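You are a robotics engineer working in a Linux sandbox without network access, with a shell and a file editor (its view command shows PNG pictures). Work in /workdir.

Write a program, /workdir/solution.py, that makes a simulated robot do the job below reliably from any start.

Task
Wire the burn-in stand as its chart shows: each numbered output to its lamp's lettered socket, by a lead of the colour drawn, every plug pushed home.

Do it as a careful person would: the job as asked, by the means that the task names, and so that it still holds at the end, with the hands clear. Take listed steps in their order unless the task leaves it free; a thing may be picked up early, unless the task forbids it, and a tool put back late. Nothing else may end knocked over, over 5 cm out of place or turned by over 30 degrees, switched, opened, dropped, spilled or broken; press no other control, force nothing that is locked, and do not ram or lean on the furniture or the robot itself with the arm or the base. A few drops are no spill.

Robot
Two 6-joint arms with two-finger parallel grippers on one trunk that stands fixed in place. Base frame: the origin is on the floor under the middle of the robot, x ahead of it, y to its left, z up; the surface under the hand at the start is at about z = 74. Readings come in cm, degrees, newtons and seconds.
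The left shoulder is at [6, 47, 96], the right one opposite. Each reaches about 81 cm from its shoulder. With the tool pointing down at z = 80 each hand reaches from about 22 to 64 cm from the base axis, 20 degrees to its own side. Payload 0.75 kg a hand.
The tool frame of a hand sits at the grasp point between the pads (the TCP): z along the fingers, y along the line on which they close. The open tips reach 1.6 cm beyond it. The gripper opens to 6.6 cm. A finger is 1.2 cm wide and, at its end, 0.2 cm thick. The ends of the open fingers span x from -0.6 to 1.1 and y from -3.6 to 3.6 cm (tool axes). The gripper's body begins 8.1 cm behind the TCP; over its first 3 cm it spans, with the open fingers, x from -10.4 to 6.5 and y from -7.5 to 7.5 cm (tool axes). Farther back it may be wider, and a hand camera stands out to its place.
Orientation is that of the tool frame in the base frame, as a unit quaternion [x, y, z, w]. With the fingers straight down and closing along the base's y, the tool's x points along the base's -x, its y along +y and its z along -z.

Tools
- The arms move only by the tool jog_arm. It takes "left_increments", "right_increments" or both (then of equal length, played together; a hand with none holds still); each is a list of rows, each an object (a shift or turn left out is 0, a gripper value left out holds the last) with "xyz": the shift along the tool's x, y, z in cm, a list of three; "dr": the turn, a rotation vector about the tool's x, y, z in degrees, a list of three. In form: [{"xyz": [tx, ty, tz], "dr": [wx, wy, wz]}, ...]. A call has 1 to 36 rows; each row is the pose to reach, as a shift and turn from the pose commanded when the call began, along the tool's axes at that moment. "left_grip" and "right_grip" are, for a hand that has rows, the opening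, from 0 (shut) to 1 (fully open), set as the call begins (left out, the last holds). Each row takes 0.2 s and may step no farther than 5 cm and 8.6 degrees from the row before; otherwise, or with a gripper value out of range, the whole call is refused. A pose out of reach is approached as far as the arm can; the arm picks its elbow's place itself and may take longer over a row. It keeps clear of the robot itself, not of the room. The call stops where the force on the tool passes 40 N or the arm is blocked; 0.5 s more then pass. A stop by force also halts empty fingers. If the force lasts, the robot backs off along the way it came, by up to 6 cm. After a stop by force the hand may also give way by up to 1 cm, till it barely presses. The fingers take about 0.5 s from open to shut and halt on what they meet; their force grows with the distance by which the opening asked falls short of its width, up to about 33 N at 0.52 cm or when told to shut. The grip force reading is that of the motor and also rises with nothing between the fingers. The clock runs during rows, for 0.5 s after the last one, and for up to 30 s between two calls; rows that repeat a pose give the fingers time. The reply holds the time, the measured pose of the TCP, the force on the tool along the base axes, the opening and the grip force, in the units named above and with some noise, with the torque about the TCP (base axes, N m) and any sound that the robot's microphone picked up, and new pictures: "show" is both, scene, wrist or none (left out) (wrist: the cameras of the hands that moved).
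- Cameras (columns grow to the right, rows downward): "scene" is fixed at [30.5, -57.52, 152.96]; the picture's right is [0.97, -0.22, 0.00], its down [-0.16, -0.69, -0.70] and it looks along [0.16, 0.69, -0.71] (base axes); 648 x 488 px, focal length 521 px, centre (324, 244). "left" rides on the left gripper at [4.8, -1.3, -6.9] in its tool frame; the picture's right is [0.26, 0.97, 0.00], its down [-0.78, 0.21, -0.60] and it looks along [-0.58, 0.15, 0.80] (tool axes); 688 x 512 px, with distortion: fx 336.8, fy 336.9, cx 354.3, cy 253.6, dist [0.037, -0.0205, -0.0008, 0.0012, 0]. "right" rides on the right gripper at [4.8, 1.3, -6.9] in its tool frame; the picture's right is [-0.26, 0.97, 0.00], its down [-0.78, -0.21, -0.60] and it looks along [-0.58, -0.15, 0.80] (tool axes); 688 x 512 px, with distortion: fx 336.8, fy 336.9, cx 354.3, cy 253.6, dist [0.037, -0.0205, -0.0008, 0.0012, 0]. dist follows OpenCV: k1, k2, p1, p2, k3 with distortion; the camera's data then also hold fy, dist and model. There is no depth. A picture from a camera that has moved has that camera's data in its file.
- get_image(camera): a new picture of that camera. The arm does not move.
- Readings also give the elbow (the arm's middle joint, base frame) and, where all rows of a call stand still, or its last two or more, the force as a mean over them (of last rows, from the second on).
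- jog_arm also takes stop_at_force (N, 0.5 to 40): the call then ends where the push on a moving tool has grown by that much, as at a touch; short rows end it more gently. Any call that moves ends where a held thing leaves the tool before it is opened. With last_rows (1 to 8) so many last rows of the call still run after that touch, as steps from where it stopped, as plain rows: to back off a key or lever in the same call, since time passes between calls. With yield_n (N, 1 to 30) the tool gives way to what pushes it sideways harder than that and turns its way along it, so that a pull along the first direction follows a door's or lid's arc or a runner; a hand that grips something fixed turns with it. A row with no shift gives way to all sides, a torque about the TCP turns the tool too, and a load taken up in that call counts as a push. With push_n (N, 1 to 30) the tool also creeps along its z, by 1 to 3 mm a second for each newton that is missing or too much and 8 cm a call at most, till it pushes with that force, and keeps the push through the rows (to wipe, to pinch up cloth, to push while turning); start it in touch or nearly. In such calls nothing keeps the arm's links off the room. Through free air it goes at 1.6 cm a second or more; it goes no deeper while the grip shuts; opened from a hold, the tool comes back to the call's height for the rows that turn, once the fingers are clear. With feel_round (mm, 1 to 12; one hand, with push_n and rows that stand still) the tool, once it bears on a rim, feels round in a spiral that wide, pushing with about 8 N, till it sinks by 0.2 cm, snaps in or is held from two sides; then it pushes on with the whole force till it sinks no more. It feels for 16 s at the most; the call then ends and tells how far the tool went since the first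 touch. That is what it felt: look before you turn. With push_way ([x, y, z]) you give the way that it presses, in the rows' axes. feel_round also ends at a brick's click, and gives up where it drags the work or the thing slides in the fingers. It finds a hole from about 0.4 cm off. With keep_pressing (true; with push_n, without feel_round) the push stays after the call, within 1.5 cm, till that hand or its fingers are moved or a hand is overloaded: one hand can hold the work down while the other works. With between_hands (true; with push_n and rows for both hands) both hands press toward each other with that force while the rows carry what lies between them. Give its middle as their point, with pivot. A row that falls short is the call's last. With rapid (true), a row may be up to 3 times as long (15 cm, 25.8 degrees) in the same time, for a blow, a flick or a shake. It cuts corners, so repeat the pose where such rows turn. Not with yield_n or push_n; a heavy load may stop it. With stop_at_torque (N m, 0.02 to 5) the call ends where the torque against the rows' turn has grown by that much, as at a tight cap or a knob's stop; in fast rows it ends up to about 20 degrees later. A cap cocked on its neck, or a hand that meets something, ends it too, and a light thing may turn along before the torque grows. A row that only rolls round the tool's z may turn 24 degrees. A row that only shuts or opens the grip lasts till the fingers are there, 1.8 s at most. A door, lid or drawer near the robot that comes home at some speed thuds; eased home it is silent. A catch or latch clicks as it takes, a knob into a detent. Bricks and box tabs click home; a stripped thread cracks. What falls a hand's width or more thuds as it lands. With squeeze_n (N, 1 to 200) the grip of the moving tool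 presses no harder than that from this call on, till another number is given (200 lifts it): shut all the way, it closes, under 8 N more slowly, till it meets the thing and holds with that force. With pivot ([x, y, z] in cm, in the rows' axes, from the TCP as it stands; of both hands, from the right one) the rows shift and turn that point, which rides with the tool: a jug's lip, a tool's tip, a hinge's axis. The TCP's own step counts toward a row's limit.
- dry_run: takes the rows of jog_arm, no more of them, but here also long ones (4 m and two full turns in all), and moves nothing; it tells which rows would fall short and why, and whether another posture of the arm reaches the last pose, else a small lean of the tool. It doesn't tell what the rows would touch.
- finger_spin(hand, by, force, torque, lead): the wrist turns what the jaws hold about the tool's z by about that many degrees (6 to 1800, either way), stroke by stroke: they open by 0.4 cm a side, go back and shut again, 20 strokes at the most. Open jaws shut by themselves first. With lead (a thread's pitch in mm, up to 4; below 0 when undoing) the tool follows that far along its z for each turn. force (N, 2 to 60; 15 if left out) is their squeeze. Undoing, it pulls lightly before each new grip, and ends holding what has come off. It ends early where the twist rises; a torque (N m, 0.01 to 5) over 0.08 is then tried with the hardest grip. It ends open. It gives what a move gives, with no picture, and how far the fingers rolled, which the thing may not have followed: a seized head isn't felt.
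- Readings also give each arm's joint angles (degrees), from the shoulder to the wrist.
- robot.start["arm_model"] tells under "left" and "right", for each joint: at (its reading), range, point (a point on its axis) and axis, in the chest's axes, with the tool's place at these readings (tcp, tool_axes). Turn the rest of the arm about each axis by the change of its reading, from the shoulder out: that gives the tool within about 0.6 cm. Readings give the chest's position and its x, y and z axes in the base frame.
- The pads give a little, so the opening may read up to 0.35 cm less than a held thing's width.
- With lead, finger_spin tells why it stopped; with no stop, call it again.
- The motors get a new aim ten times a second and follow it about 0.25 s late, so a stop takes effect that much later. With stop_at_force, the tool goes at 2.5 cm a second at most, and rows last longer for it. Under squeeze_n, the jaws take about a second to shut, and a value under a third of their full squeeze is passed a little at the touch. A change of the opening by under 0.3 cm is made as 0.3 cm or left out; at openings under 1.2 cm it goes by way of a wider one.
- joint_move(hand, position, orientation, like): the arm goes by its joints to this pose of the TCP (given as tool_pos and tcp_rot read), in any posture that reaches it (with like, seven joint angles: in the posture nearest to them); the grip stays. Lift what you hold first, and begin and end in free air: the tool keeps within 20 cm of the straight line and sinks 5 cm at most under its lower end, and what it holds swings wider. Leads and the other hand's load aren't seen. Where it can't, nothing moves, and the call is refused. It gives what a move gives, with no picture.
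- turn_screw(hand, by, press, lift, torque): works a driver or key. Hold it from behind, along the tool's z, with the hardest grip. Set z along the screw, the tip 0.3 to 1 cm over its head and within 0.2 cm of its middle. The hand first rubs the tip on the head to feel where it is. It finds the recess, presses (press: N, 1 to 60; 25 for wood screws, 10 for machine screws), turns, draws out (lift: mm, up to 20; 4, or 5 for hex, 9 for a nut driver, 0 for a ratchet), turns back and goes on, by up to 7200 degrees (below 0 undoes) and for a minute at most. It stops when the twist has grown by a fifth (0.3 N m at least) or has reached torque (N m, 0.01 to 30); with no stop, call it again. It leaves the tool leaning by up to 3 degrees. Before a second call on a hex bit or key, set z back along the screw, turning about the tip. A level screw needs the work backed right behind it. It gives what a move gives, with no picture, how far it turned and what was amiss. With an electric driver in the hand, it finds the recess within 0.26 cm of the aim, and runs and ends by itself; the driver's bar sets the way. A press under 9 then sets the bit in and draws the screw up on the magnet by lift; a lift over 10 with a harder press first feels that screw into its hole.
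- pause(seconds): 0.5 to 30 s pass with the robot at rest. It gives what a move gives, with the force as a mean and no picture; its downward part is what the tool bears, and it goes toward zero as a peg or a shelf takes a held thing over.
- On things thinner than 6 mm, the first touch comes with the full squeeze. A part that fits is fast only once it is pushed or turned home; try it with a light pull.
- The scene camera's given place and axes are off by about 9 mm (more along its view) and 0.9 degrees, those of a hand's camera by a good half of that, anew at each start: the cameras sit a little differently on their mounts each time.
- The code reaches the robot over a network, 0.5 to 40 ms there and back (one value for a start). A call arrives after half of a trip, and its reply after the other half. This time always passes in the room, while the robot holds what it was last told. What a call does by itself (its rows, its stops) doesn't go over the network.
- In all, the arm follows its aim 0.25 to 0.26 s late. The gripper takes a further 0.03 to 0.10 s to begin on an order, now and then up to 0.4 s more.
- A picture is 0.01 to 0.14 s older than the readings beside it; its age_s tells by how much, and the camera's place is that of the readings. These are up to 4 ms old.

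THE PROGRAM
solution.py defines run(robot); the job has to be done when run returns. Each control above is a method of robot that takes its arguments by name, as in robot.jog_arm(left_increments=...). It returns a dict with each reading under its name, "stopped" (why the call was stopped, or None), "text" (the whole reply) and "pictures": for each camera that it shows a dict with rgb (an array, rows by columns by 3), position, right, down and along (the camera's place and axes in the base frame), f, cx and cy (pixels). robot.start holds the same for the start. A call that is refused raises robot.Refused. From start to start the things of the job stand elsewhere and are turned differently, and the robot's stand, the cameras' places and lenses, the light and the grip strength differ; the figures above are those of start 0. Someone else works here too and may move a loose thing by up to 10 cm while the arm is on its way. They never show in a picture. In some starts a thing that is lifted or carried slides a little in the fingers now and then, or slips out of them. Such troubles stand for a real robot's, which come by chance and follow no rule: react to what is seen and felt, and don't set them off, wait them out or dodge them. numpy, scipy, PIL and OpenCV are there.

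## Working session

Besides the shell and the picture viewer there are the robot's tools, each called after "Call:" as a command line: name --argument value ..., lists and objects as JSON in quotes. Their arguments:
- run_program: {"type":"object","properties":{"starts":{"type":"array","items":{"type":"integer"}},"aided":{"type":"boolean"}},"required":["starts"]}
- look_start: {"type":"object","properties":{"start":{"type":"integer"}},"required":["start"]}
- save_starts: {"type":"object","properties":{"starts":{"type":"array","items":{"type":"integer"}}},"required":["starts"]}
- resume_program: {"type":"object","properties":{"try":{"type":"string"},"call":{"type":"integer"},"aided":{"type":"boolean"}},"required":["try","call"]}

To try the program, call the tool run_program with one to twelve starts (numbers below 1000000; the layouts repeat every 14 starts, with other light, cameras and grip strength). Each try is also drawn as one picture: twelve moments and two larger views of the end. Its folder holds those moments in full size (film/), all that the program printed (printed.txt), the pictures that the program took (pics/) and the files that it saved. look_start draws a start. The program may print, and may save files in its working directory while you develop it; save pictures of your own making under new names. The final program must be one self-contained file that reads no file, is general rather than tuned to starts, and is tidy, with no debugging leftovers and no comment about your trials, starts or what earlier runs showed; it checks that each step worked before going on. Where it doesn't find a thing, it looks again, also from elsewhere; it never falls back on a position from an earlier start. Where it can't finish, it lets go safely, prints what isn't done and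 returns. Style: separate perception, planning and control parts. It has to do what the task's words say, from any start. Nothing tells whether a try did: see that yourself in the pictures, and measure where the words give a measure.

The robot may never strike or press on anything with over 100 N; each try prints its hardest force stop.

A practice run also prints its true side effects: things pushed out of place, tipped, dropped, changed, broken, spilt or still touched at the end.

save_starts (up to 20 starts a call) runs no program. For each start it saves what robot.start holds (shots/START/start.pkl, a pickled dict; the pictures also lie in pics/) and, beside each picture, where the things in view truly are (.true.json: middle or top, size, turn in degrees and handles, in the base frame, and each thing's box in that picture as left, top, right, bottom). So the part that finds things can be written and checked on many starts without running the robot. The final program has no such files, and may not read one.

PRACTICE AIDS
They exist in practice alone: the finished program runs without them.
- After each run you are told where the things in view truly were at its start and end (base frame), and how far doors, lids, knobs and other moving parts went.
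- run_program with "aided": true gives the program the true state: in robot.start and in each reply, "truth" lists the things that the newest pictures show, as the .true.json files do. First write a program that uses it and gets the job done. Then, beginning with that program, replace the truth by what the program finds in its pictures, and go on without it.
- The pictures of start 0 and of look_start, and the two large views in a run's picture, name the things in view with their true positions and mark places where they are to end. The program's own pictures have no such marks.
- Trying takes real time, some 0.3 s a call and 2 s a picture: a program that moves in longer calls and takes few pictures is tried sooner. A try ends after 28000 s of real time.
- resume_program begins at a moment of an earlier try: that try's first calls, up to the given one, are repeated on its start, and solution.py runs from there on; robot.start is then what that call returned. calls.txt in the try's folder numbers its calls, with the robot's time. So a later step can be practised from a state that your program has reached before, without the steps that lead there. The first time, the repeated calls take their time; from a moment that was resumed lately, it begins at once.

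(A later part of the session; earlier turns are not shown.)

```bash
cd /workdir; cat src/d_plan.py
```

```text
# ---------------------------------------------------------------- planning

STAND_OFF = 3.5
CARRY_HEIGHT = 10.5
LEANS = (28, 22, 35, 42, 16, 48)
ROLLS = (0, 12, 22)
# The strip of the table, in the stand's frame, on which leads may be put down.
TABLE_STRIP = (-22.5, -8.0)
# Limits that keep an arm off the robot's trunk: least x of the fingers and of the hand, and most bend of the elbow.
TRUNK_LIMITS = (27.5, 18.5, 146.0)
# A plug that is carried farther than this from its loose mate, boot to boot, drags it along.
DRAG_LENGTH = 20.5
# A grip that costs more than this is not worth trying.
HINDERED = 2.6


class Grip:
    """How the fingers take a plug: how far forward, how wide they open, and how much higher than usual."""

    def __init__(self, forward=0.0, opening=2.5, raised=0.0):
        self.forward, self.opening, self.raised = forward, opening, raised
        self.cost = abs(forward) + (2.5 - opening) + 3 * raised

    def hold(self, lean):
        """The tool's pose in the plug's frame; the fingertips end just above the plug's underside."""
        rotation = hand_rotation(0, lean)
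        corner = FINGER_CORNERS[0] * [1, 0, 1]
        return pose(rotation, np.array([self.forward - 0.35, 0, 0.2 + self.raised - BODY_HALF[2]]) - rotation @ corner)

    def hindrance(self, balls):
        """How much the balls, given in the plug's frame, are in the way of the fingers as they come down, shut and lift."""
        x, y, z, radius = balls[:, 0] - self.forward, np.abs(balls[:, 1]), balls[:, 2], balls[:, 3]
        margin = radius + 0.12
        rise = np.max([0 * x, 1.1 * (-0.35 - x - margin), 6 * (x - 0.6 - margin), 3 * (y - self.opening / 2 - 0.2 - margin)], 0)
        depth = z + radius - (0.2 + self.raised - BODY_HALF[2] + rise)
        beside = ramp(depth, -0.05, 0.2) * np.interp(rise, (0.3, 1.5, 6), (1, 0.25, 0)) * (y + margin > BODY_HALF[1])
        overhead = (z > 0.55) * ramp(np.abs(balls[:, 0] - 0.2), 2.7, 2.0) * ramp(y, self.opening / 2 + 0.5, self.opening / 2)
        return np.max(np.maximum(beside, overhead), initial=0)


GRIPS = [Grip(forward, opening, raised) for raised in (0.0, 0.4) for opening in (2.5, 1.95) for forward in (0.0, 0.3, -0.45)]
CORD_GRIP = Grip(opening=2.0, raised=-0.25)


def cord_balls(cord):
    points = ndimage.zoom(cord, (3, 1), order=1) if len(cord) > 1 else np.zeros((0, 3))
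    return np.column_stack([points, np.full(len(points), CORD_RADIUS)])


def body_balls(plug):
    return np.column_stack([apply(plug.frame, np.outer([-1.8, -0.7, 0, 0.7, 1.9], [1, 0, 0])), [0.4, 0.7, 0.7, 0.7, 0.25]])


def obstacles(plugs):
    """Balls, each a place and a radius, that cover these plugs and their halves of the cords."""
    cords = [cord_balls(plug.cord[:len(plug.cord) // 2 + 1]) for plug in plugs if plug.cord is not None]
    return np.vstack([np.zeros((0, 4))] + [body_balls(plug) for plug in plugs] + cords)


def stand_balls(stand):
    """Balls that line the front and the ends of the stand."""
    inside = STAND_HALF_WIDTH - 0.5
    rim = [(0.5, y) for y in np.linspace(-inside, inside, 60)] + [(x, y) for x in np.arange(1.5, 9) for y in (-inside, inside)]
    points = apply(stand, [(x, y, z) for x, y in rim for z in (-1.5, STAND_PROFILE[0][1] - 0.5)])
    return np.column_stack([points, np.full(len(points), 0.5)])


def seen_from(frame, balls):
    return np.column_stack([apply(inverse(frame), balls[:, :3]), balls[:, 3]])


def crowding(balls, frame, low, high):
    """How many of the balls reach into a box of a frame."""
    balls = seen_from(frame, balls)
    return ((balls[:, :3] + balls[:, 3:] > low) & (balls[:, :3] - balls[:, 3:] < high)).all(1).sum()


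def grip_costs(balls, plug, failures):
    """What each grip on a plug costs. balls: the other leads; failures: places and grips that went wrong."""
    failed = [grip for place, grip in failures if np.linalg.norm(place - plug.centre) < 2.0]
    balls = seen_from(levelled(plug.frame), np.vstack([balls, cord_balls(plug.cord[3:]), body_balls(plug.mate)]))
    return {grip: grip.cost + 4 * grip.hindrance(balls) + 2 * failed.count(grip) + len(failed) for grip in GRIPS}


def finger_gap(hold):
    """How far the fingers stay from the stand's face when a plug that is held like this is home."""
    edge = apply(hold, FINGER_EDGE)
    return BODY_HALF[0] - np.interp([0, FACE_ABOVE_SOCKET], edge[:, 2], edge[:, 0]).max()


def is_secure(hold):
    """Whether the fingertips still have a good part of a plug's body between them."""
    x, _, z = apply(hold, FINGER_CORNERS).T
    return z.min() < 0.3 and x.max() > -0.7 and x.min() < 0.7


def seated_pose(stand, socket, gap=0.0, roll=0.0):
    """A plug's pose before a socket, with this gap between its body and the stand."""
    return stand @ pose(turn([roll, 0, 0]), socket_point(*socket) - [BODY_HALF[0] + gap, 0, 0])


def pin_miss(stand, socket, frame):
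    """Where a plug's pin is, in the stand's axes, from where it is when the plug is home."""
    return apply(inverse(seated_pose(stand, socket)) @ frame, [PIN_TIP, 0, 0]) - [PIN_TIP, 0, 0]


def socket_at(stand, frame):
    """The socket that a plug with this frame is in, or None."""
    return next((socket for socket in np.ndindex(2, COLUMNS) if (np.abs(pin_miss(stand, socket, frame)) < [1.5, 0.6, 0.6]).all()), None)


def levelled(frame):
    """A plug's pose without its roll, which the fingers undo."""
    return pose(plug_rotation(heading_of(frame[:3, 0]), np.degrees(np.arcsin(frame[2, 0]))), frame[:3, 3])


def at_height(frame, height):
    return shifted(frame, [0, 0, height - frame[2, 3]])


def hand_clearance(stand, tool):
    """Height of the hand, less its fingers, above the table and the stand."""
    points = apply(inverse(stand) @ tool, HAND_POINTS)
    floor = np.full(len(points), -OUTPUT_HEIGHT)
    for front, height in STAND_PROFILE:
        floor[(points[:, 0] > front - 0.8) & (np.abs(points[:, 1]) < STAND_HALF_WIDTH + 1)] = height
    return (points[:, 2] - floor).min()


def trunk_cost(tool, angles):
    """Grows where the hand or the folded arm comes too near the robot's trunk."""
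    fingers, hand, elbow = TRUNK_LIMITS
    return 1.5 * max(0, fingers - tool[0, 3], hand - apply(tool, HAND_POINTS)[:, 0].min(), 0.2 * (angles[2] - elbow))


def route_cost(arm, stand, tools):
    """How awkward it is to take the tool straight from pose to pose, and the posture to start in; inf if it can't be done."""
    path = [arm.posture(tools[0])]
    if path[0] is None or arm.posture(tools[-1]) is None:
        return np.inf, None
    cramp = trunk_cost(tools[0], path[0])
    for start, end in zip(tools, tools[1:]):
        step = difference(end, start)
        count = int(max(np.linalg.norm(step[:3]) / 4, np.linalg.norm(step[3:]) / 8)) + 1
        for share in np.arange(1, count + 1) / count:
            tool = moved(start, step * share)
            path.append(arm.solve(tool, path[-1]))
            if path[-1] is None or arm.chain.margin(path[-1]) < 7 or path[-1][4] < 6 or path[-1][2] < 20 or hand_clearance(stand, tool) < 1.5:
                return np.inf, None
            cramp = max(cramp, trunk_cost(tool, path[-1]))
    path = np.array(path)
    stretch = 0.15 * max(0, 14 - path[:, 4].min()) + 0.2 * max(0, 16 - path[-1, 4]) + 0.08 * max(0, 40 - path[:, 2].min())
    return cramp + stretch, path[0]


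class Transfer:
    """A way to take a plug somewhere: the arm, its grip and hold, and the plug's last poses."""

    def __init__(self, stand, frame, arm, grip, hold, way, cost, socket=None, roll=0.0):
        self.stand, self.frame, self.arm, self.grip, self.hold, self.way = stand, frame, arm, grip, hold, way
        self.cost, self.socket, self.roll, self.posture = cost, socket, roll, None

    def approach(self, frame):
        """Tool poses on the way down to a plug with this frame; the last is the grasp, kept off the table."""
        tool = frame @ self.hold
        lowest = apply(tool, FINGER_CORNERS)[:, 2].min()
        grasp = shifted(tool, [0, 0, max(0, table_height(self.stand) + 0.2 + self.grip.raised - lowest)])
        back = unit(grasp[:3, 0] * [1, 1, 0])
        return [shifted(lifted(grasp, above), back * behind) for behind, above in ((2, 13), (1.5, 4.5), (0, 1.7), (0, 0))]

    def carry(self, frame):
        """The plug's poses from this one on: out of its socket if it is in one, up, over the other leads, and down."""
        places = [frame @ pose(position=[-STAND_OFF, 0, 0])] if socket_at(self.stand, frame) else []
        start, end = (places or [frame])[0], self.way[0]
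        height = table_height(self.stand) + CARRY_HEIGHT
        if np.linalg.norm((end - start)[:2, 3]) < 2.5:
            height = max(start[2, 3], end[2, 3]) + 0.5
        return places + [at_height(start, max(height, start[2, 3] + 0.5)), at_height(end, height)] + self.way

    def route(self):
        tools, places = self.approach(self.frame), self.carry(self.frame)
        if self.socket is not None:
            places.append(seated_pose(self.stand, self.socket, -0.5, self.roll))
        return tools + [place @ inverse(self.frame) @ tools[-1] for place in places]


class Tow(Transfer):
    """A way to drag a lead over the table by its cord. The frame is that of a plug that would lie where the cord is taken."""

    def carry(self, frame):
        return [shifted(frame, [0, 0, 0.8]), shifted(self.way[0], [0, 0, 0.8]), shifted(self.way[0], [0, 0, 0.4])]


class Push(Transfer):
    """A way to push home a plug that is in its socket already."""

    def carry(self, frame):
        return []


def easiest(transfers):
    """The cheapest of the transfers that its arm can make, or None."""
    best = None
    for transfer in sorted(transfers, key=lambda transfer: transfer.cost):
        if best is not None and best.cost < transfer.cost + 0.2:
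            break
        cost, transfer.posture = route_cost(transfer.arm, transfer.stand, transfer.route())
        transfer.cost += cost
        if transfer.cost < (np.inf if best is None else best.cost):
            best = transfer
    return best


def descent_shift(balls, stand, socket):
    """From the stand-off before a socket to the clearest place to come down."""
    ready = seated_pose(stand, socket, STAND_OFF)
    shifts = [stand[:3, :3] @ [-back, aside, 0] for back in (0, 4) for aside in (0, -3.5, 3.5)]
    return min(shifts, key=lambda shift: np.linalg.norm(shift) + crowding(balls, shifted(ready, shift), [-2.3, -1.2, -0.7], [2.6, 1.2, CARRY_HEIGHT]))


def plan_insertion(arms, stand, frame, costs, socket, descent=np.zeros(3)):
    """The easiest transfer of a plug straight to a socket, or None. costs: what each grip costs."""
    transfers, present = [], socket_at(stand, frame)
    kind = Push if present == socket else Transfer
    for lean, roll, arm in itertools.product(LEANS, ROLLS, arms):
        grip = min((grip for grip in costs if finger_gap(grip.hold(lean)) > 0.45), key=costs.get)
        cost, roll = costs[grip] + 0.06 * abs(lean - LEANS[0]) + 0.05 * roll, -SIDES[arm.side] * roll
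        ready = seated_pose(stand, socket, STAND_OFF, roll)
        start = frame if present is None else pose(ready[:3, :3], frame[:3, 3])
        transfers.append(kind(stand, start, arm, grip, grip.hold(lean), [shifted(ready, descent), ready], cost, socket, roll))
    return easiest(transfers)


def drag_cost(balls, stand, plug, place):
    """How badly a plug's mate fares if the plug is taken to this place: a loose one must not be dragged under other cords."""
    tail = apply(place, [BOOT_END, 0, 0])
    if plug.mate.socket is not None:
        return np.inf if np.linalg.norm(plug.mate.tail - tail) > CORD_LENGTH - 7 else 0.0
    gap = (plug.mate.tail - tail) * [1, 1, 0]
    if np.linalg.norm(gap) < DRAG_LENGTH:
        return 0.0
    lying = at_height(pose(plug_rotation(heading_of(gap)), tail + unit(gap) * (DRAG_LENGTH - BOOT_END)), table_height(stand) + BODY_HALF[2])
    over = crowding(balls, lying, [-5, -2, 1.8], [3.2, 2, CARRY_HEIGHT])
    return min(1.5 * over, 9.0)


def resting_places(balls, stand, plug, near, tried):
    """Poses for a plug on the table: first those that are clear, near a point and not among the places tried."""
    places = []
    for x, y in itertools.product(stand[0, 3] + TABLE_STRIP[1] - np.arange(0, 13, 3), near[1] + np.arange(-20, 21, 2.5)):
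        spot = np.array([x, y, table_height(stand) + BODY_HALF[2] + 0.1])
        crowd = crowding(balls, pose(position=spot), [-2.5, -2, -1], [3, 2, CARRY_HEIGHT])
        cost = (0.25 * np.linalg.norm((spot - near)[:2]) + min(0.5 * crowd, 4 + 0.1 * crowd)
                + 3 * sum(np.linalg.norm(spot - old) < 3.5 for old in tried))
        for heading in (0, -30, 30):
            place = pose(plug_rotation(heading), spot)
            places.append((cost + 0.02 * abs(heading) + drag_cost(balls, stand, plug, place), place))
    return sorted((place for place in places if place[0] < np.inf), key=lambda place: place[0])


def plan_relocation(arms, stand, balls, plug, costs, socket, tried):
    """A transfer of a plug to a place on the table from which it can be taken to its socket, or at least toward it."""
    frame, grip, best = levelled(plug.frame), min(costs, key=costs.get), None
    holds = [(0.04 * abs(lean - LEANS[0]), grip.hold(lean)) for lean in (28, 16, 38, 0)]
    holds += [(1.5, pose(turn([0, 0, 180])) @ grip.hold(lean)) for lean in (0, -16)]
    for place_cost, place in resting_places(balls, stand, plug, seated_pose(stand, socket, 9)[:3, 3], tried)[:150]:
        if best is not None and best[0] < place_cost + 0.6:
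            break
        if np.abs(difference(place, frame) / [3, 3, 3, 25, 25, 25]).max() < 1:
            continue
        transfer = easiest([Transfer(stand, frame, arm, grip, hold, [place], cost) for cost, hold in holds for arm in arms])
        if transfer is None:
            continue
        sprung = place @ pose(turn([0, 0, 35 * np.sign(place[1, 3] - plug.mate.centre[1])]))
        onward = [plan_insertion(arms, stand, lying, {grip: grip.cost for grip in GRIPS}, socket) for lying in (place, sprung)]
        cost = place_cost + 0.3 * transfer.cost + sum(6 if way is None else 0.5 * way.cost for way in onward)
        if best is None or cost < best[0]:
            best = cost, dearer(transfer, costs[grip] + drag_cost(balls, stand, plug, place))


def towed(plug, index, goal):
    """Where a plug ends when a point of its cord is dragged to a goal, taking the cord for a string."""
    length = 0.9 * CORD_LENGTH * index / (len(plug.cord) - 1)
    length = max(length, np.linalg.norm(plug.tail - plug.cord[index]))
    gap = (plug.tail - goal) * [1, 1, 0]
    if np.linalg.norm(gap) < length + 1:
        return levelled(plug.frame)
    return pose(plug_rotation(heading_of(gap)), goal + unit(gap) * (length - BOOT_END))


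def exposure_cost(balls, stand, frame):
    """Grows with what lies over a plug with this frame and its cord, with how far under it the plug is, and with what lies beside it."""
    over = crowding(balls, frame, [-9, -1.8, 1.5], [3.2, 1.8, CARRY_HEIGHT])
    beside = crowding(balls, frame, [-1.5, -2, -1], [1.5, 2, 1.5])
    depth = max(0, frame[0, 3] - stand[0, 3] + 17)
    return min(2.0 * over, 5 + 0.6 * depth) + min(0.4 * beside, 2.5 + 0.05 * beside) + 0.01 * abs(heading_of(frame[:3, 0]))


def plan_tow(arms, stand, balls, plug, tried):
    """A way to drag a lead by its cord so that its loose plugs come to lie in the clear, or None."""
    cord, last, options = plug.cord, len(plug.cord) - 1, []
    ends = [end for end in (plug, plug.mate) if end.socket is None]
    for index in range(3, last - 2, 2):
        spot = cord[index] * [1, 1, 0] + [0, 0, max(cord[index, 2] - 0.4, table_height(stand)) + BODY_HALF[2]]
        frame = pose(plug_rotation(heading_of(cord[index - 1] - cord[index + 1])), spot)
        around = np.vstack([balls, cord_balls(cord[:max(index - 3, 0)]), cord_balls(cord[index + 4:]), body_balls(plug), body_balls(plug.mate)])
        if crowding(around, frame, [-1.0, -1.5, -1], [1.2, 1.5, CARRY_HEIGHT]) or spot[0] > stand[0, 3] - 3:
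            continue
        for bearing, distance in itertools.product(range(0, 360, 30), (4, 6, 8, 10, 13)):
            goal = spot + distance * plug_rotation(bearing)[:, 0]
            goal[2] = table_height(stand) + BODY_HALF[2]
            slack = CORD_LENGTH * (last - index) / last - np.linalg.norm(goal - plug.mate.tail)
            if not TABLE_STRIP[0] < goal[0] - stand[0, 3] < TABLE_STRIP[1] or (plug.mate.socket is not None and slack < 2.5):
                continue
            frames = [towed(end, index if end is plug else last - index, goal) for end in ends]
            swept = crowding(balls, pose(plug_rotation(bearing), goal), [-distance, -1.8, 0], [1.5, 1.8, CARRY_HEIGHT])
            risk = (0.7 * (spot[2] - goal[2]) + min(1.5 * swept, 7 + 0.1 * swept) + 5 * np.allclose(frames[0], levelled(plug.frame))
                    + 3 * sum(np.linalg.norm(spot - old) < 2.5 for old in tried))
            cost = (risk + 0.12 * distance + 0.015 * abs(bearing - 180) + sum(exposure_cost(balls, stand, lying) for lying in frames)
                    + 3 * (len(frames) == 2 and np.linalg.norm((frames[0] - frames[1])[:3, 3]) < 3.5))
            options.append((cost, risk, frame, pose(frame[:3, :3], goal)))
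    for _, risk, frame, goal in sorted(options, key=lambda option: option[0])[:80]:
        holds = [(0.1 * abs(lean - 8), pose(turn([0, 0, sense])) @ CORD_GRIP.hold(lean)) for sense in (0, 180) for lean in (8, 20, -10)]
        tow = easiest([Tow(stand, frame, arm, CORD_GRIP, hold, [goal], cost) for cost, hold in holds for arm in arms])
        if tow is not None and tow.cost < 2.5:
            note("  tow", round(_, 1), round(risk, 1), frame[:3, 3], goal[:3, 3])  # dev
            tow.cost = 1.5 * risk
            return tow
    return None


def line_sockets(line):
    return (0, line[0]), (1, line[1])


def assign_leads(stand, lines, leads):
    """Pairs lines of the chart with leads of their colour, so that the leads travel little."""
    pairs = []
    for colour in range(len(COLOURS)):
        own_lines, own_leads = [line for line in lines if line[2] == colour], [lead for lead in leads if lead.colour == colour]
        if own_lines and own_leads:
            wanted = [sum(seated_pose(stand, socket)[1, 3] for socket in line_sockets(line)) for line in own_lines]
            found = [lead.centre[1] + lead.mate.centre[1] for lead in own_leads]
            pairs += [(own_lines[i], own_leads[j]) for i, j in zip(*linear_sum_assignment(np.subtract.outer(wanted, found) ** 2))]
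    return pairs


def order_cost(stand, line, lead, lines, leads):
    """How much it would hinder the rest to wire this line now: leads on top go first, and so does all that its cord would cover."""
    low, high = sorted(line[:2])
    cost = 3.0 * min(lead.covered + lead.mate.covered, 2) + 2.0 * sum(low < output < high for output, _, _ in lines) + 0.3 * low
    for other in leads:
        if other is not lead and not (other.trapped or other.mate.trapped):
            x, y, _ = apply(inverse(stand), [other.centre, other.mate.centre]).T
            cost += 3.0 * ((x > -13) & (y > socket_point(0, high)[1] - 2.5) & (y < socket_point(0, low)[1] + 2.5)).any()
    return cost


def first_choices(stand, line, lead):
    """Either plug of a loose lead may go first, to the socket on its own side, but not across its mate; with the costs."""
    sockets = sorted(line_sockets(line), key=lambda socket: socket[1])
    plugs = sorted((lead, lead.mate), key=lambda plug: -plug.centre[1])
    beyond = [side * (plug.mate.centre[1] - seated_pose(stand, socket)[1, 3]) for side, plug, socket in zip((1, -1), plugs, sockets)]
    return [(socket[0] + np.clip(1.5 * (far + 3), 0, 12), plug, socket) for far, plug, socket in zip(beyond, plugs, sockets)]


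def choices(stand, chart, plugs):
    """What could be done next: the cost, the line of the chart, the plug and its socket. A lead that is begun goes first."""
    taken = {plug.socket for plug in plugs}
    paired = [plug for plug in plugs if plug.mate is not None]
    found = []
    for plug in paired:
        if plug.socket is not None and plug.mate.socket is None:
            alone = all(other.doubt < SURE for other in plugs if other.colour == plug.colour and other not in (plug, plug.mate))
            cost = -10 + (0 if alone else np.clip(plug.doubt - SURE, 0, 20))
            found += [(cost, plug.line, plug.mate, socket) for socket in line_sockets(plug.line) if socket not in taken]
    lines = [line for line in chart if taken.isdisjoint(line_sockets(line))]
    leads = [plug for plug in paired if plug.socket is None and plug.mate.socket is None and plug.centre[1] > plug.mate.centre[1]]
    for line, lead in assign_leads(stand, lines, leads):
        line_cost = order_cost(stand, line, lead, lines, leads) + np.clip(lead.doubt - SURE, 0, 6)
        found += [(line_cost + cost, line, plug, socket) for cost, plug, socket in first_choices(stand, line, lead)]
    return found + [(40, plug.line, plug, plug.socket) for plug in paired if plug.proud]


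def plan_move(arms, stand, plugs, plug, socket, failures, tried, detours):
    """The next move that brings a plug to its socket or nearer to that, or None. detours: how often its lead has been shifted."""
    balls, lying = obstacles([other for other in plugs if other not in (plug, plug.mate)]), socket_at(stand, plug.frame) is None
    costs = grip_costs(np.vstack([balls, stand_balls(stand)]) if lying else balls, plug, failures)
    move = plan_insertion(arms, stand, levelled(plug.frame), costs, socket, descent_shift(balls, stand, socket))
    if plug.mate.socket is None:
        move = dearer(move, drag_cost(balls, stand, plug, seated_pose(stand, socket, STAND_OFF / 2)))
    if not isinstance(move, Push) and (move is None or move.cost > min(costs.values()) + 3.5 + detours):
        move = cheaper(move, dearer(plan_relocation(arms, stand, balls, plug, costs, socket, tried), 3 + detours))
    if not lying:
        return move
    hindered = min(costs.values()) > HINDERED or plug.quality <= FAINT
    risk, tow_cost = max(12 * hindered, 8 * plug.trapped, 6 * plug.mate.trapped), 5 + 1.5 * detours
    move = dearer(move, risk)
    if move is None or (risk > 0 and tow_cost < move.cost):
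        end = plug.mate if plug.mate.trapped and not (hindered or plug.trapped) else plug
        move = cheaper(move, dearer(plan_tow(arms, stand, balls, end, tried), tow_cost))
    return move


def cheaper(*transfers):
    return min((transfer for transfer in transfers if transfer is not None), key=lambda transfer: transfer.cost, default=None)


def dearer(transfer, extra):
    if transfer is not None:
        transfer.cost += extra
    return transfer
```

```bash
cd /workdir; cat src/c_leads.py
```

```text
# ---------------------------------------------------------------- perception: plugs and cords

# A cord that is traced at a lower cost than this is beyond doubt.
SURE = 12.0
STRIDE = 0.75
# What looks less like a plug than this is only taken for one where a lead is missing.
FAINT = 0.55


def ramp(value, low, high):
    return np.clip((value - low) / (high - low), 0, 1).astype(np.float32)


def colour_maps(rgb):
    """Four maps from 0 to 1: red, yellow, black, and clear (not hidden by a gripper)."""
    red, green, blue = np.moveaxis(cv2.GaussianBlur(rgb.astype(np.float32), (0, 0), 0.6), 2, 0)
    total = red + green + blue + 10
    redness, yellowness = (red - green) / total, (green - blue) / total
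    warm = ramp(redness + yellowness, 0.16, 0.34)
    glared = ramp(redness + yellowness, 0.09, 0.15) * (warm < 1) * cv2.morphologyEx(warm, cv2.MORPH_CLOSE, np.ones((51, 51), np.uint8))
    warm = np.maximum(warm, cv2.morphologyEx(glared, cv2.MORPH_OPEN, np.ones((5, 5), np.uint8)))
    yellow = ramp(yellowness - 0.45 * redness, 0.03, 0.09)
    black = ramp(cv2.GaussianBlur(redness, (0, 0), 1.0), -0.10, -0.05) * (1 - warm) * ramp(total, 260, 190)
    hidden = cv2.morphologyEx((black > 0.5).astype(np.uint8), cv2.MORPH_OPEN, np.ones((9, 9), np.uint8))
    clear = np.maximum(1 - cv2.dilate(hidden, np.ones((3, 3), np.uint8)), warm > 0.9)
    return np.dstack([warm * (1 - yellow), warm * yellow, black, clear]).astype(np.float32)


def evidence(views, points):
    """How well the pictures bear out red, yellow and black at points in space, and how many pictures see each."""
    flat = np.reshape(points, (-1, 3))
    grid = np.resize(flat, (-(-len(flat) // 1000), 1000, 3))
    hits, seen = np.zeros((2, len(flat), 3))
    for view in views:
        values = view.sample(view.maps, grid).reshape(-1, 4)[:len(flat)]
        hits += values[:, :3]
        seen[:, :2] += values[:, 3:] * (1 - 0.7 * values[:, 1::-1])
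        seen[:, 2] += np.maximum(values[:, 2], values[:, 3])
    share = np.clip((hits + 0.05) / (seen + 0.15), 0, 1)
    return share.reshape(np.shape(points)), seen[:, :2].max(1).reshape(np.shape(points)[:-1])


class Plug:
    """A plug as it was seen. A seated one has a socket and a line of the chart; the cord runs from it to its mate."""

    def __init__(self, colour, frame, quality=1.0, socket=None, line=None):
        self.colour, self.frame, self.quality, self.socket, self.line = colour, frame, quality, socket, line
        self.mate, self.cord, self.doubt = None, None, np.inf
        self.covered, self.trapped, self.proud = 0, False, False

    @property
    def centre(self):
        return self.frame[:3, 3]

    @property
    def heading(self):
        return heading_of(self.frame[:3, 0])

    @property
    def tail(self):
        return apply(self.frame, [BOOT_END, 0, 0])


def cone(near, far):
    """Rim points of a cone along a plug's axis, between two pairs of x and radius."""
    angles = np.radians(np.arange(0, 360, 30))
    return np.array([(x, radius * np.cos(a), radius * np.sin(a)) for x, radius in (near, far) for a in angles])


BODY_CORE = np.array(list(itertools.product((-1, 1), repeat=3))) * (BODY_HALF - BODY_BEVEL)
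BOOT = cone((-BODY_HALF[0], 0.45), (BOOT_END, 0.31))
CORD_START = cone((BOOT_END, 0.33), (BOOT_END - 1.5, 0.6))


def outline_distance(view, frame, shape, pixels):
    """Signed distance of pixels from the outline of a convex shape, in cm at the shape."""
    outline = view.project(apply(frame, shape))
    if np.isnan(outline).any():
        return np.full(len(pixels), 9.0)
    outline = outline[cv2.convexHull(outline.astype(np.float32), returnPoints=False).ravel()]
    edges = np.roll(outline, -1, 0) - outline
    ways = unit(edges)
    normals = ways[:, ::-1] * [1, -1]
    beyond = pixels @ normals.T - (outline * normals).sum(1)
    along = pixels @ ways.T - (outline * ways).sum(1)
    past = along - np.clip(along, 0, (edges * ways).sum(1))
    distance = np.where(beyond.max(1) > 0, np.sqrt((beyond ** 2 + past ** 2).min(1)), beyond.max(1))
    return distance * apply(inverse(view.pose), frame[:3, 3])[2] / view.matrix[0, 0]


def body_distance(view, frame, pixels):
    """Signed distance of pixels from the part of a plug's body that its boot leaves in sight."""
    distance = outline_distance(view, frame, BODY_CORE, pixels) - BODY_BEVEL
    if apply(inverse(frame), view.pose[:3, 3])[0] < -BODY_HALF[0]:
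        distance = np.maximum(distance, -outline_distance(view, frame, BOOT, pixels))
    return distance


def body_samples(view, colour, frame, band):
    """Pixels on and around a plug's body, with their colour values and weights."""
    centre, depth = view.project(frame[:3, 3]), apply(inverse(view.pose), frame[:3, 3])[2]
    if np.isnan(centre).any() or depth < 4:
        return None
    scale = view.matrix[0, 0] / depth
    reach, stride = int((2.0 + band) * scale), max(1, int(0.07 * scale))
    pixels = np.mgrid[-reach:reach + 1:stride, -reach:reach + 1:stride].reshape(2, -1).T + centre.astype(int)
    pixels = pixels[((pixels >= 0) & (pixels < view.rgb.shape[1::-1])).all(1)]
    pixels = pixels[outline_distance(view, frame, BODY_CORE, pixels) < band]
    values = view.maps[pixels[:, 1], pixels[:, 0]]
    weights = values[:, 3] * (1 - 0.8 * values[:, 2])
    if weights.sum() < 30:
        return None
    weights[outline_distance(view, frame, BOOT, pixels) < 0.15] = 1
    weights *= (1 - values[:, 1 - colour]) * (outline_distance(view, frame, CORD_START, pixels) > 0)
    return view, pixels.astype(float), values[:, colour], weights * stride / scale


def fit_body(views, colour, frame, spread, edgewise=False):
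    """Fits a plug's body to its outlines. spread: how far it may shift and turn, along and about the frame's axes.

    Returns the pose, how well the outlines match (0 to 1) and the area that was compared.
    """
    spread, step, roll = np.asarray(spread, float), np.zeros(6), pose(turn([45 * edgewise, 0, 0]))
    match = area = 0.0

    def placed(values):
        return frame @ pose(turn(values[3:] * spread[3:]), values[:3] * spread[:3]) @ roll

    for band in (0.8, 0.3):
        samples = [s for s in (body_samples(view, colour, placed(step), band) for view in views) if s is not None]
        if not samples:
            return frame, 0.0, 0.0
        seen, weights = (np.concatenate([s[n] for s in samples]) for n in (2, 3))

        def drawn(values):
            distance = np.concatenate([body_distance(s[0], placed(values), s[1]) for s in samples])
            return 0.5 - 0.5 * np.tanh(distance / (0.2 * band))

        def residuals(values):
            return np.r_[(drawn(values) - seen) * weights / 0.04, values]

        step = least_squares(residuals, step, xtol=1e-3, ftol=1e-3, max_nfev=15).x
        model = drawn(step)
        area = model @ weights ** 2
        match = np.minimum(model, seen) @ weights ** 2 / max(np.maximum(model, seen) @ weights ** 2, 1e-6)
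    return placed(step) @ inverse(roll), match, area


def look_closely(views, colour, frame, table):
    """Where a plug is that was last seen with this frame, lying flat or on an edge, and how well that matches."""
    fits = [fit_body(views, colour, frame, [0.5, 0.5, 0.2, 3, 4, 6], edgewise) for edgewise in (False, True)]
    if len(views) > 1 and all(np.linalg.norm((fit[0] - frame)[:3, 3]) > 0.35 for fit in fits):
        fits = [fit_body(views[-1:], colour, frame, [0.5, 0.5, 0.02, 3, 4, 6])]
    seen, match, _ = max(fits, key=lambda fit: fit[1] - 0.002 * np.linalg.norm(difference(fit[0], frame)[3:]))
    sight = seen[:3, 3] - views[-1].pose[:3, 3]
    return shifted(seen, sight / sight[2] * max(0, table + BODY_HALF[2] - 0.1 - seen[2, 3])), match


def plug_likeness(views, colour, frames):
    """How much the pictures look like a plug at each pose: a body with a black boot and then a cord behind it."""
    body = [(x, y, 0) for x in (-1, -0.5, 0, 0.5, 1) for y in (-0.4, 0, 0.4)]
    flanks = [(x, y, 0) for x in (-0.8, 0, 0.8) for y in (-1.15, 1.15)]
    ends = [(x, y, 0) for x in (-1.9, 1.9) for y in (-0.45, 0, 0.45)]
    cord = [(x, y, z) for x in (-2.7, -3.2) for y in (-0.25, 0, 0.25) for z in (-0.2, 0.2)]
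    axis = [(x, 0, 0) for x in (-1.9, -1.6, 1.6, 1.9)]
    points = np.einsum("nij,mj->nmi", frames[:, :3, :3], body + flanks + ends + cord + axis) + frames[:, None, :3, 3]
    share = evidence(views, points)[0]
    body, flanks, ends, cord = np.split(share[:, :-4, colour], np.cumsum([len(body), len(flanks), len(ends)]), axis=1)
    boot, pin = share[:, -4:, 2].reshape(-1, 2, 2).mean(2).T
    return (body.mean(1) - 0.3 * flanks.mean(1) - 0.4 * ends.mean(1) - 0.3 * (1 - cord.reshape(-1, 2, 6).max(2).mean(1))
            - 0.25 * (1 - boot) - 0.3 * np.maximum(0, pin - boot))


def find_plugs(views, low, high, known):
    """The plugs in a box of space whose floor is the table, besides the known ones; the clearest first."""
    levels = low[2] + np.array([0.7, 1.4, 2.2, 3.0, 3.8, 4.7, 5.6, 6.5, 7.6, 8.8])
    grid = np.stack(np.meshgrid(np.arange(low[0], high[0], 0.33), np.arange(low[1], high[1], 0.33), levels, indexing="ij"), -1)
    share, seen = evidence(views, grid)
    handicap = 0.01 * (grid[..., 2] - low[2]) + 0.3 * (seen < 1.5) * (grid[..., 2] > low[2] + 2)
    tries = np.array([pose(plug_rotation(heading), [x, y, 0]) for heading in range(0, 360, 15)
                      for x in (-0.7, -0.35, 0, 0.35, 0.7) for y in (-0.7, -0.35, 0, 0.35, 0.7)])
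    found = []
    for colour in range(len(COLOURS)):
        solid = ndimage.uniform_filter(share[..., colour], (3, 3, 1)) + 0.3 * ndimage.uniform_filter(share[..., colour], (7, 7, 1))
        solid -= handicap
        peaks = (solid > 0.88) & (solid == ndimage.maximum_filter(solid, (5, 5, 3)))
        for spot in grid[peaks][np.argsort(-solid[peaks])][:60]:
            if any(np.linalg.norm(spot - plug.centre) < 1.2 and plug.quality > 0.7 for plug in found + known):
                continue
            frames = pose(position=spot) @ tries
            likeness = plug_likeness(views, colour, frames)
            if likeness.max() < 0.45:
                continue
            aloft = spot[2] > low[2] + 1.6
            frame, match, area = fit_body(views, colour, frames[likeness.argmax()], [0.6, 0.6, 0.4, 5, 30 if aloft else 8, 15])
            quality = min(match, plug_likeness(views, colour, frame[None])[0])
            if quality > 0.35 and area > 1.5:
                found.append(Plug(colour, frame, quality))
    plugs = list(known)
    for plug in sorted(found, key=lambda p: -p.quality):
        apart = all(np.linalg.norm(plug.centre - other.centre) > 1.2 for other in plugs)
        if apart and own_sightings(views, plug, plugs) >= (2 if plug.centre[2] > low[2] + 2 else 1):
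            plugs.append(plug)
    return plugs[len(known):]


def own_sightings(views, plug, others):
    """In how many pictures a plug shows where none of the others does."""
    count = 0
    for view in views:
        pixel = view.project(plug.centre[None])
        if view.sample(view.maps, plug.centre[None, None])[0, 0, plug.colour] > 0.5:
            count += all(outline_distance(view, other.frame, BODY_CORE, pixel)[0] > 0 for other in others)
    return count


def doubles_back(paths):
    """Which of the paths end by running back along their own track."""
    steps = unit(np.diff(paths, axis=1))
    near = np.linalg.norm((paths[:, 1:] - paths[:, -1:]) * [1, 1, 0.4], axis=2) < 0.55
    return (near & ((steps * steps[:, -1:]).sum(2) < -0.8)).any(1)


def trace_cord(views, plug, ends, table):
    """Follows a plug's cord by a beam search. Gives the cost and the way to each of the ends, and of the best stub of each length."""
    beam = 250
    turns = np.radians([(a, b) for a in (-58, -38, -24, -11, 0, 11, 24, 38, 58) for b in (-28, -12, 0, 12, 28)]
                       + [(a, b) for a in (-30, 0, 30) for b in (-52, 52)])
    bend_cost = (turns ** 2).sum(1) * 1.5
    paths = np.array([[apply(plug.frame, [BOOT_END, y, z])] for y in (-0.2, 0, 0.2) for z in (-0.3, 0, 0.3)])
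    ways, costs = np.tile(-plug.frame[:3, 0], (len(paths), 1)), np.zeros(len(paths))
    best, stubs = [(np.inf, None)] * len(ends), []
    for count in range(1, int((CORD_LENGTH + 3) / STRIDE)):
        across = unit(np.cross([0.01, 0, 1], ways))
        new_ways = unit(ways[:, None] + np.tan(turns[:, :1]) * across[:, None] + np.tan(turns[:, 1:]) * np.cross(ways, across)[:, None])
        spots = paths[:, None, -1] + STRIDE * new_ways
        height = spots[..., 2] - table
        new_costs = (costs[:, None] + bend_cost - np.log(0.1 + 0.9 * evidence(views, spots)[0][..., plug.colour])
                     + 0.01 * height + 5 * ((height < -0.1) | (height > 10.5))).ravel()
        spots, new_ways = spots.reshape(-1, 3), new_ways.reshape(-1, 3)
        order = np.argsort(new_costs)[:beam * 12]
        cells = np.round(np.column_stack([spots[order] / [0.35, 0.35, 0.5], new_ways[order] * 2.5])).astype(np.int64)
        kept = order[np.sort(np.unique(cells @ 1021 ** np.arange(6), return_index=True)[1])[:beam]]
        paths = np.concatenate([paths[kept // len(turns)], spots[kept, None]], 1)
        ways, costs = new_ways[kept], new_costs[kept] + 1.5 * doubles_back(paths)
        if count * STRIDE < CORD_LENGTH:
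            stubs.append((costs.min(), paths[costs.argmin()]))
        for n, end in enumerate(ends):
            gap = end.tail - paths[:, -1]
            along = gap @ end.frame[:3, 0]
            aside = np.linalg.norm(gap - along[:, None] * end.frame[:3, 0], axis=1)
            total = (costs + (aside / 0.45) ** 2 + 4 * (1 - ways @ end.frame[:3, 0]) + 99 * ((along < 0) | (along > 2 * STRIDE))
                     + ((count * STRIDE + along - CORD_LENGTH) / 0.8) ** 2)
            if total.min() < best[n][0]:
                best[n] = total.min(), np.vstack([paths[total.argmin()], end.tail])
    return best, stubs


def bridged(stubs, other_stubs):
    """The cost and the way of a cord that is traced from both ends, with a stretch out of sight between them."""
    best = np.inf, None
    for (cost, first), (other_cost, second) in itertools.product(stubs, other_stubs):
        rest = CORD_LENGTH - STRIDE * (len(first) + len(second) - 2)
        total = cost + other_cost + 2 * SURE + 1.5 * rest
        if total < best[0] and np.linalg.norm(first[-1] - second[-1]) < rest:
            best = total, np.vstack([first, np.linspace(first[-1], second[-1], int(rest / STRIDE) + 1)[1:-1], second[::-1]])
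    return best


def pairings(items):
    """All ways to pair up some of the items."""
    if len(items) < 2:
        yield []
        return
    yield from pairings(items[1:])
    for n in range(1, len(items)):
        for rest in pairings(items[1:n] + items[n + 1:]):
            yield [(items[0], items[n])] + rest


def pair_plugs(views, plugs, table, counts):
    """Gives each plug the mate and the cord that best explain the pictures. counts: the plugs there are of each colour."""
    for colour, count in enumerate(counts):
        group = [plug for plug in plugs if plug.colour == colour][:count + 2]
        links, stubs = {pair: (np.inf, None) for pair in itertools.permutations(group, 2)}, {}
        for plug in group:
            ends = [end for end in group if end is not plug]
            if all(links[end, plug][0] > 10 for end in ends):
                traces, stubs[plug] = trace_cord(views, plug, ends, table)
                links.update(zip([(plug, end) for end in ends], traces))
        for a, b in itertools.combinations(stubs, 2):
            links[a, b] = min(links[a, b], bridged(stubs[a], stubs[b]), key=lambda link: link[0])
        worth = 70 if len(group) == count else 45
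        gains = {(a, b): worth - min(links[a, b][0], links[b, a][0]) for a, b in links}
        gains.update({(a, b): max(gains[a, b] + 15, 1) for a, b in links if partner_of(a, group) is b})
        for a, b in max(pairings(group), key=lambda pairs: sum(sorted(gains[pair] for pair in pairs)[-count // 2:])):
            if links[b, a][0] < links[a, b][0]:
                a, b = b, a
            join(views, a, b, *links[a, b])


def join(views, plug, mate, doubt, cord):
    cord = centred_cord(views, plug.colour, cord)
    plug.mate, plug.cord, plug.doubt = mate, cord, doubt
    mate.mate, mate.cord, mate.doubt = plug, cord[::-1], doubt


def hidden_plugs(views, plugs, faint, table, counts):
    """Where leads are missing, presumes a plug at the far end of a cord that has no mate, or of a faint plug's cord."""
    added = []
    for colour, count in enumerate(counts):
        group = [plug for plug in plugs if plug.colour == colour]
        single = [plug for plug in group if plug.mate is None and partner_of(plug, plugs) is None]
        missing = max(0, count - len(group) + len(single)) // 2
        for plug in (single + [plug for plug in faint if plug.colour == colour])[:missing]:
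            doubt, cord = trace_cord(views, plug, [], table)[1][-1]
            rotation = plug_rotation(heading_of(cord[-1] - cord[-3]))
            mate = Plug(colour, pose(rotation, cord[-1] - BOOT_END * rotation[:, 0]), quality=0.0)
            join(views, plug, mate, doubt + 2 * SURE, cord)
            added += [mate] if plug in single else [plug, mate]
    return added


def centred_cord(views, colour, cord):
    """A traced cord, with each point moved to the middle of what the pictures show there."""
    ways = unit(np.gradient(cord, axis=0))
    across = unit(np.cross([0.01, 0, 1], ways))
    steps = np.mgrid[-0.4:0.41:0.1, -0.7:0.71:0.1].reshape(2, -1).T
    offsets = steps[:, :1] * across[:, None] + steps[:, 1:] * np.cross(ways, across)[:, None]
    weights = evidence(views, cord[:, None] + offsets)[0][..., colour] ** 8 + 1e-9
    centres = cord + (weights[..., None] * offsets).sum(1) / weights.sum(1, keepdims=True)
    return ndimage.gaussian_filter1d(centres, 0.8, axis=0, mode="nearest")


def lead_line(plug):
    """Points along a whole lead, from this plug's pin to its mate's."""
    return np.vstack([apply(plug.frame, [[PIN_TIP, 0, 0], [0, 0, 0]]), plug.cord, apply(plug.mate.frame, [[0, 0, 0], [PIN_TIP, 0, 0]])])


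def times_covered(views, plug, other):
    """At how many places the other plug's lead lies over this plug's half of its own."""
    first, second = lead_line(plug)[:len(plug.cord) // 2 + 3], lead_line(other)
    a, b = np.diff(first, axis=0)[:, None], np.diff(second, axis=0)[None]
    gap = second[None, :-1] - first[:-1, None]

    def cross(u, v):
        return u[..., 0] * v[..., 1] - u[..., 1] * v[..., 0]

    shares = np.array([cross(gap, b), cross(gap, a)]) / (cross(a, b) + 1e-9)
    count = 0
    for i, j in np.argwhere(((shares >= 0) & (shares < 1)).all(0)):
        rise = second[max(j - 3, 0):j + 5, 2].mean() - first[max(i - 3, 0):i + 5, 2].mean()
        if plug.colour != other.colour and abs(rise) < 1.2:
            spot = first[i] + shares[0, i, j] * a[i, 0] + [0, 0, rise / 2]
            share = evidence(views, spot + np.outer([-0.2, 0, 0.2], [0, 0, 1]))[0].mean(0)
            rise = share[other.colour] - share[plug.colour]
        count += rise > 0.1
    return count


def mark_covered(views, plugs):
    """Notes for each loose plug how many loose leads lie over it, and whether it lies within the loop of a wired one that does."""
    leads = [plug for n, plug in enumerate(plugs) if plug.mate in plugs[n:]]
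    for plug in plugs:
        for lead in leads if plug.socket is None and plug.mate is not None else ():
            if lead not in (plug, plug.mate) and times_covered(views, plug, lead):
                if lead.socket is None or lead.mate.socket is None:
                    plug.covered += 1
                elif cv2.pointPolygonTest(lead_line(lead)[:, :2].astype(np.float32), plug.centre[:2].tolist(), False) > 0:
                    plug.trapped = True


def standing_out(views, colour, home):
    """How far a plug seems to stand out from this pose in its socket: 0 if it is hidden, inf if it isn't there."""
    frame, match, area = fit_body(views, colour, home, [0.5, 0.15, 0.15, 20, 3, 3])
    if area < 2:
        return 0.0
    return -(inverse(home) @ frame)[0, 3] if match > 0.5 else np.inf


def partner_of(plug, plugs):
    """The other seated plug of a seated plug's line of the chart, or None."""
    return next((other for other in plugs if other.line is not None and other.line == plug.line and other is not plug), None)


def is_miswired(plug, plugs):
    """Whether the cord of a seated plug surely leads elsewhere than the chart allows."""
    partner = partner_of(plug, plugs)
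    return plug.doubt < SURE - 3 and plug.mate is not partner and (partner is not None or plug.mate.socket is not None)


def read_chart(views, stand):
    """The chart's lines as (output, lamp, colour), or None if they can't all be made out."""
    heights = np.linspace(CHART_HEIGHTS[0], CHART_HEIGHTS[-1], 30)
    places = ((COLUMNS - 1) / 2 - np.arange(COLUMNS)) * CHART_PITCH
    lines = np.zeros((COLUMNS, COLUMNS, len(heights), 3))
    share = np.interp(heights, CHART_HEIGHTS, (0, 0, 1, 1))
    lines[..., 1], lines[..., 2] = places[:, None, None] * (1 - share) + places[None, :, None] * share, heights
    best = None
    for shift in itertools.product((-1, -0.5, 0, 0.5, 1), (-0.6, -0.3, 0, 0.3, 0.6), (-0.6, 0, 0.6)):
        chart = stand @ pose(turn([0, CHART_TILT, 0]), CHART_ORIGIN + shift)
        share, seen = evidence(views, apply(chart, lines))
        scores = (share[..., :2] * np.minimum(seen, 1)[..., None]).mean(2)
        outputs, lamps = linear_sum_assignment(-scores.max(2))
        drawn = scores[outputs, lamps]
        if best is None or drawn.max(1).sum() > best[0].max(1).sum():
            best = drawn, outputs, lamps
    drawn, outputs, lamps = best
    if drawn.max(1).min() < 0.6:
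        return None
    return [(int(output), int(lamp), int(colour)) for output, lamp, colour in zip(outputs, lamps, drawn.argmax(1))]


def socket_shift(view, stand, socket):
    """How far, along the stand's face, a picture shows a socket from where it is expected; None if it isn't seen."""
    dots = view.dots
    if len(dots) == 0:
        return None
    mouth, rays = apply(stand, socket_point(*socket)), view.rays(dots[:, :2])
    depths = (mouth - view.pose[:3, 3]) @ stand[:3, 0] / (rays @ stand[:3, 0])
    shifts = view.pose[:3, 3] + depths[:, None] * rays - mouth
    bores = 2 * dots[:, 2] * depths / view.matrix[0, 0]
    misses = np.linalg.norm(shifts, axis=1) + 9 * (np.abs(bores / SOCKET_BORE - 1) > 0.3)
    return shifts[misses.argmin()] if misses.min() < 0.7 else None
```

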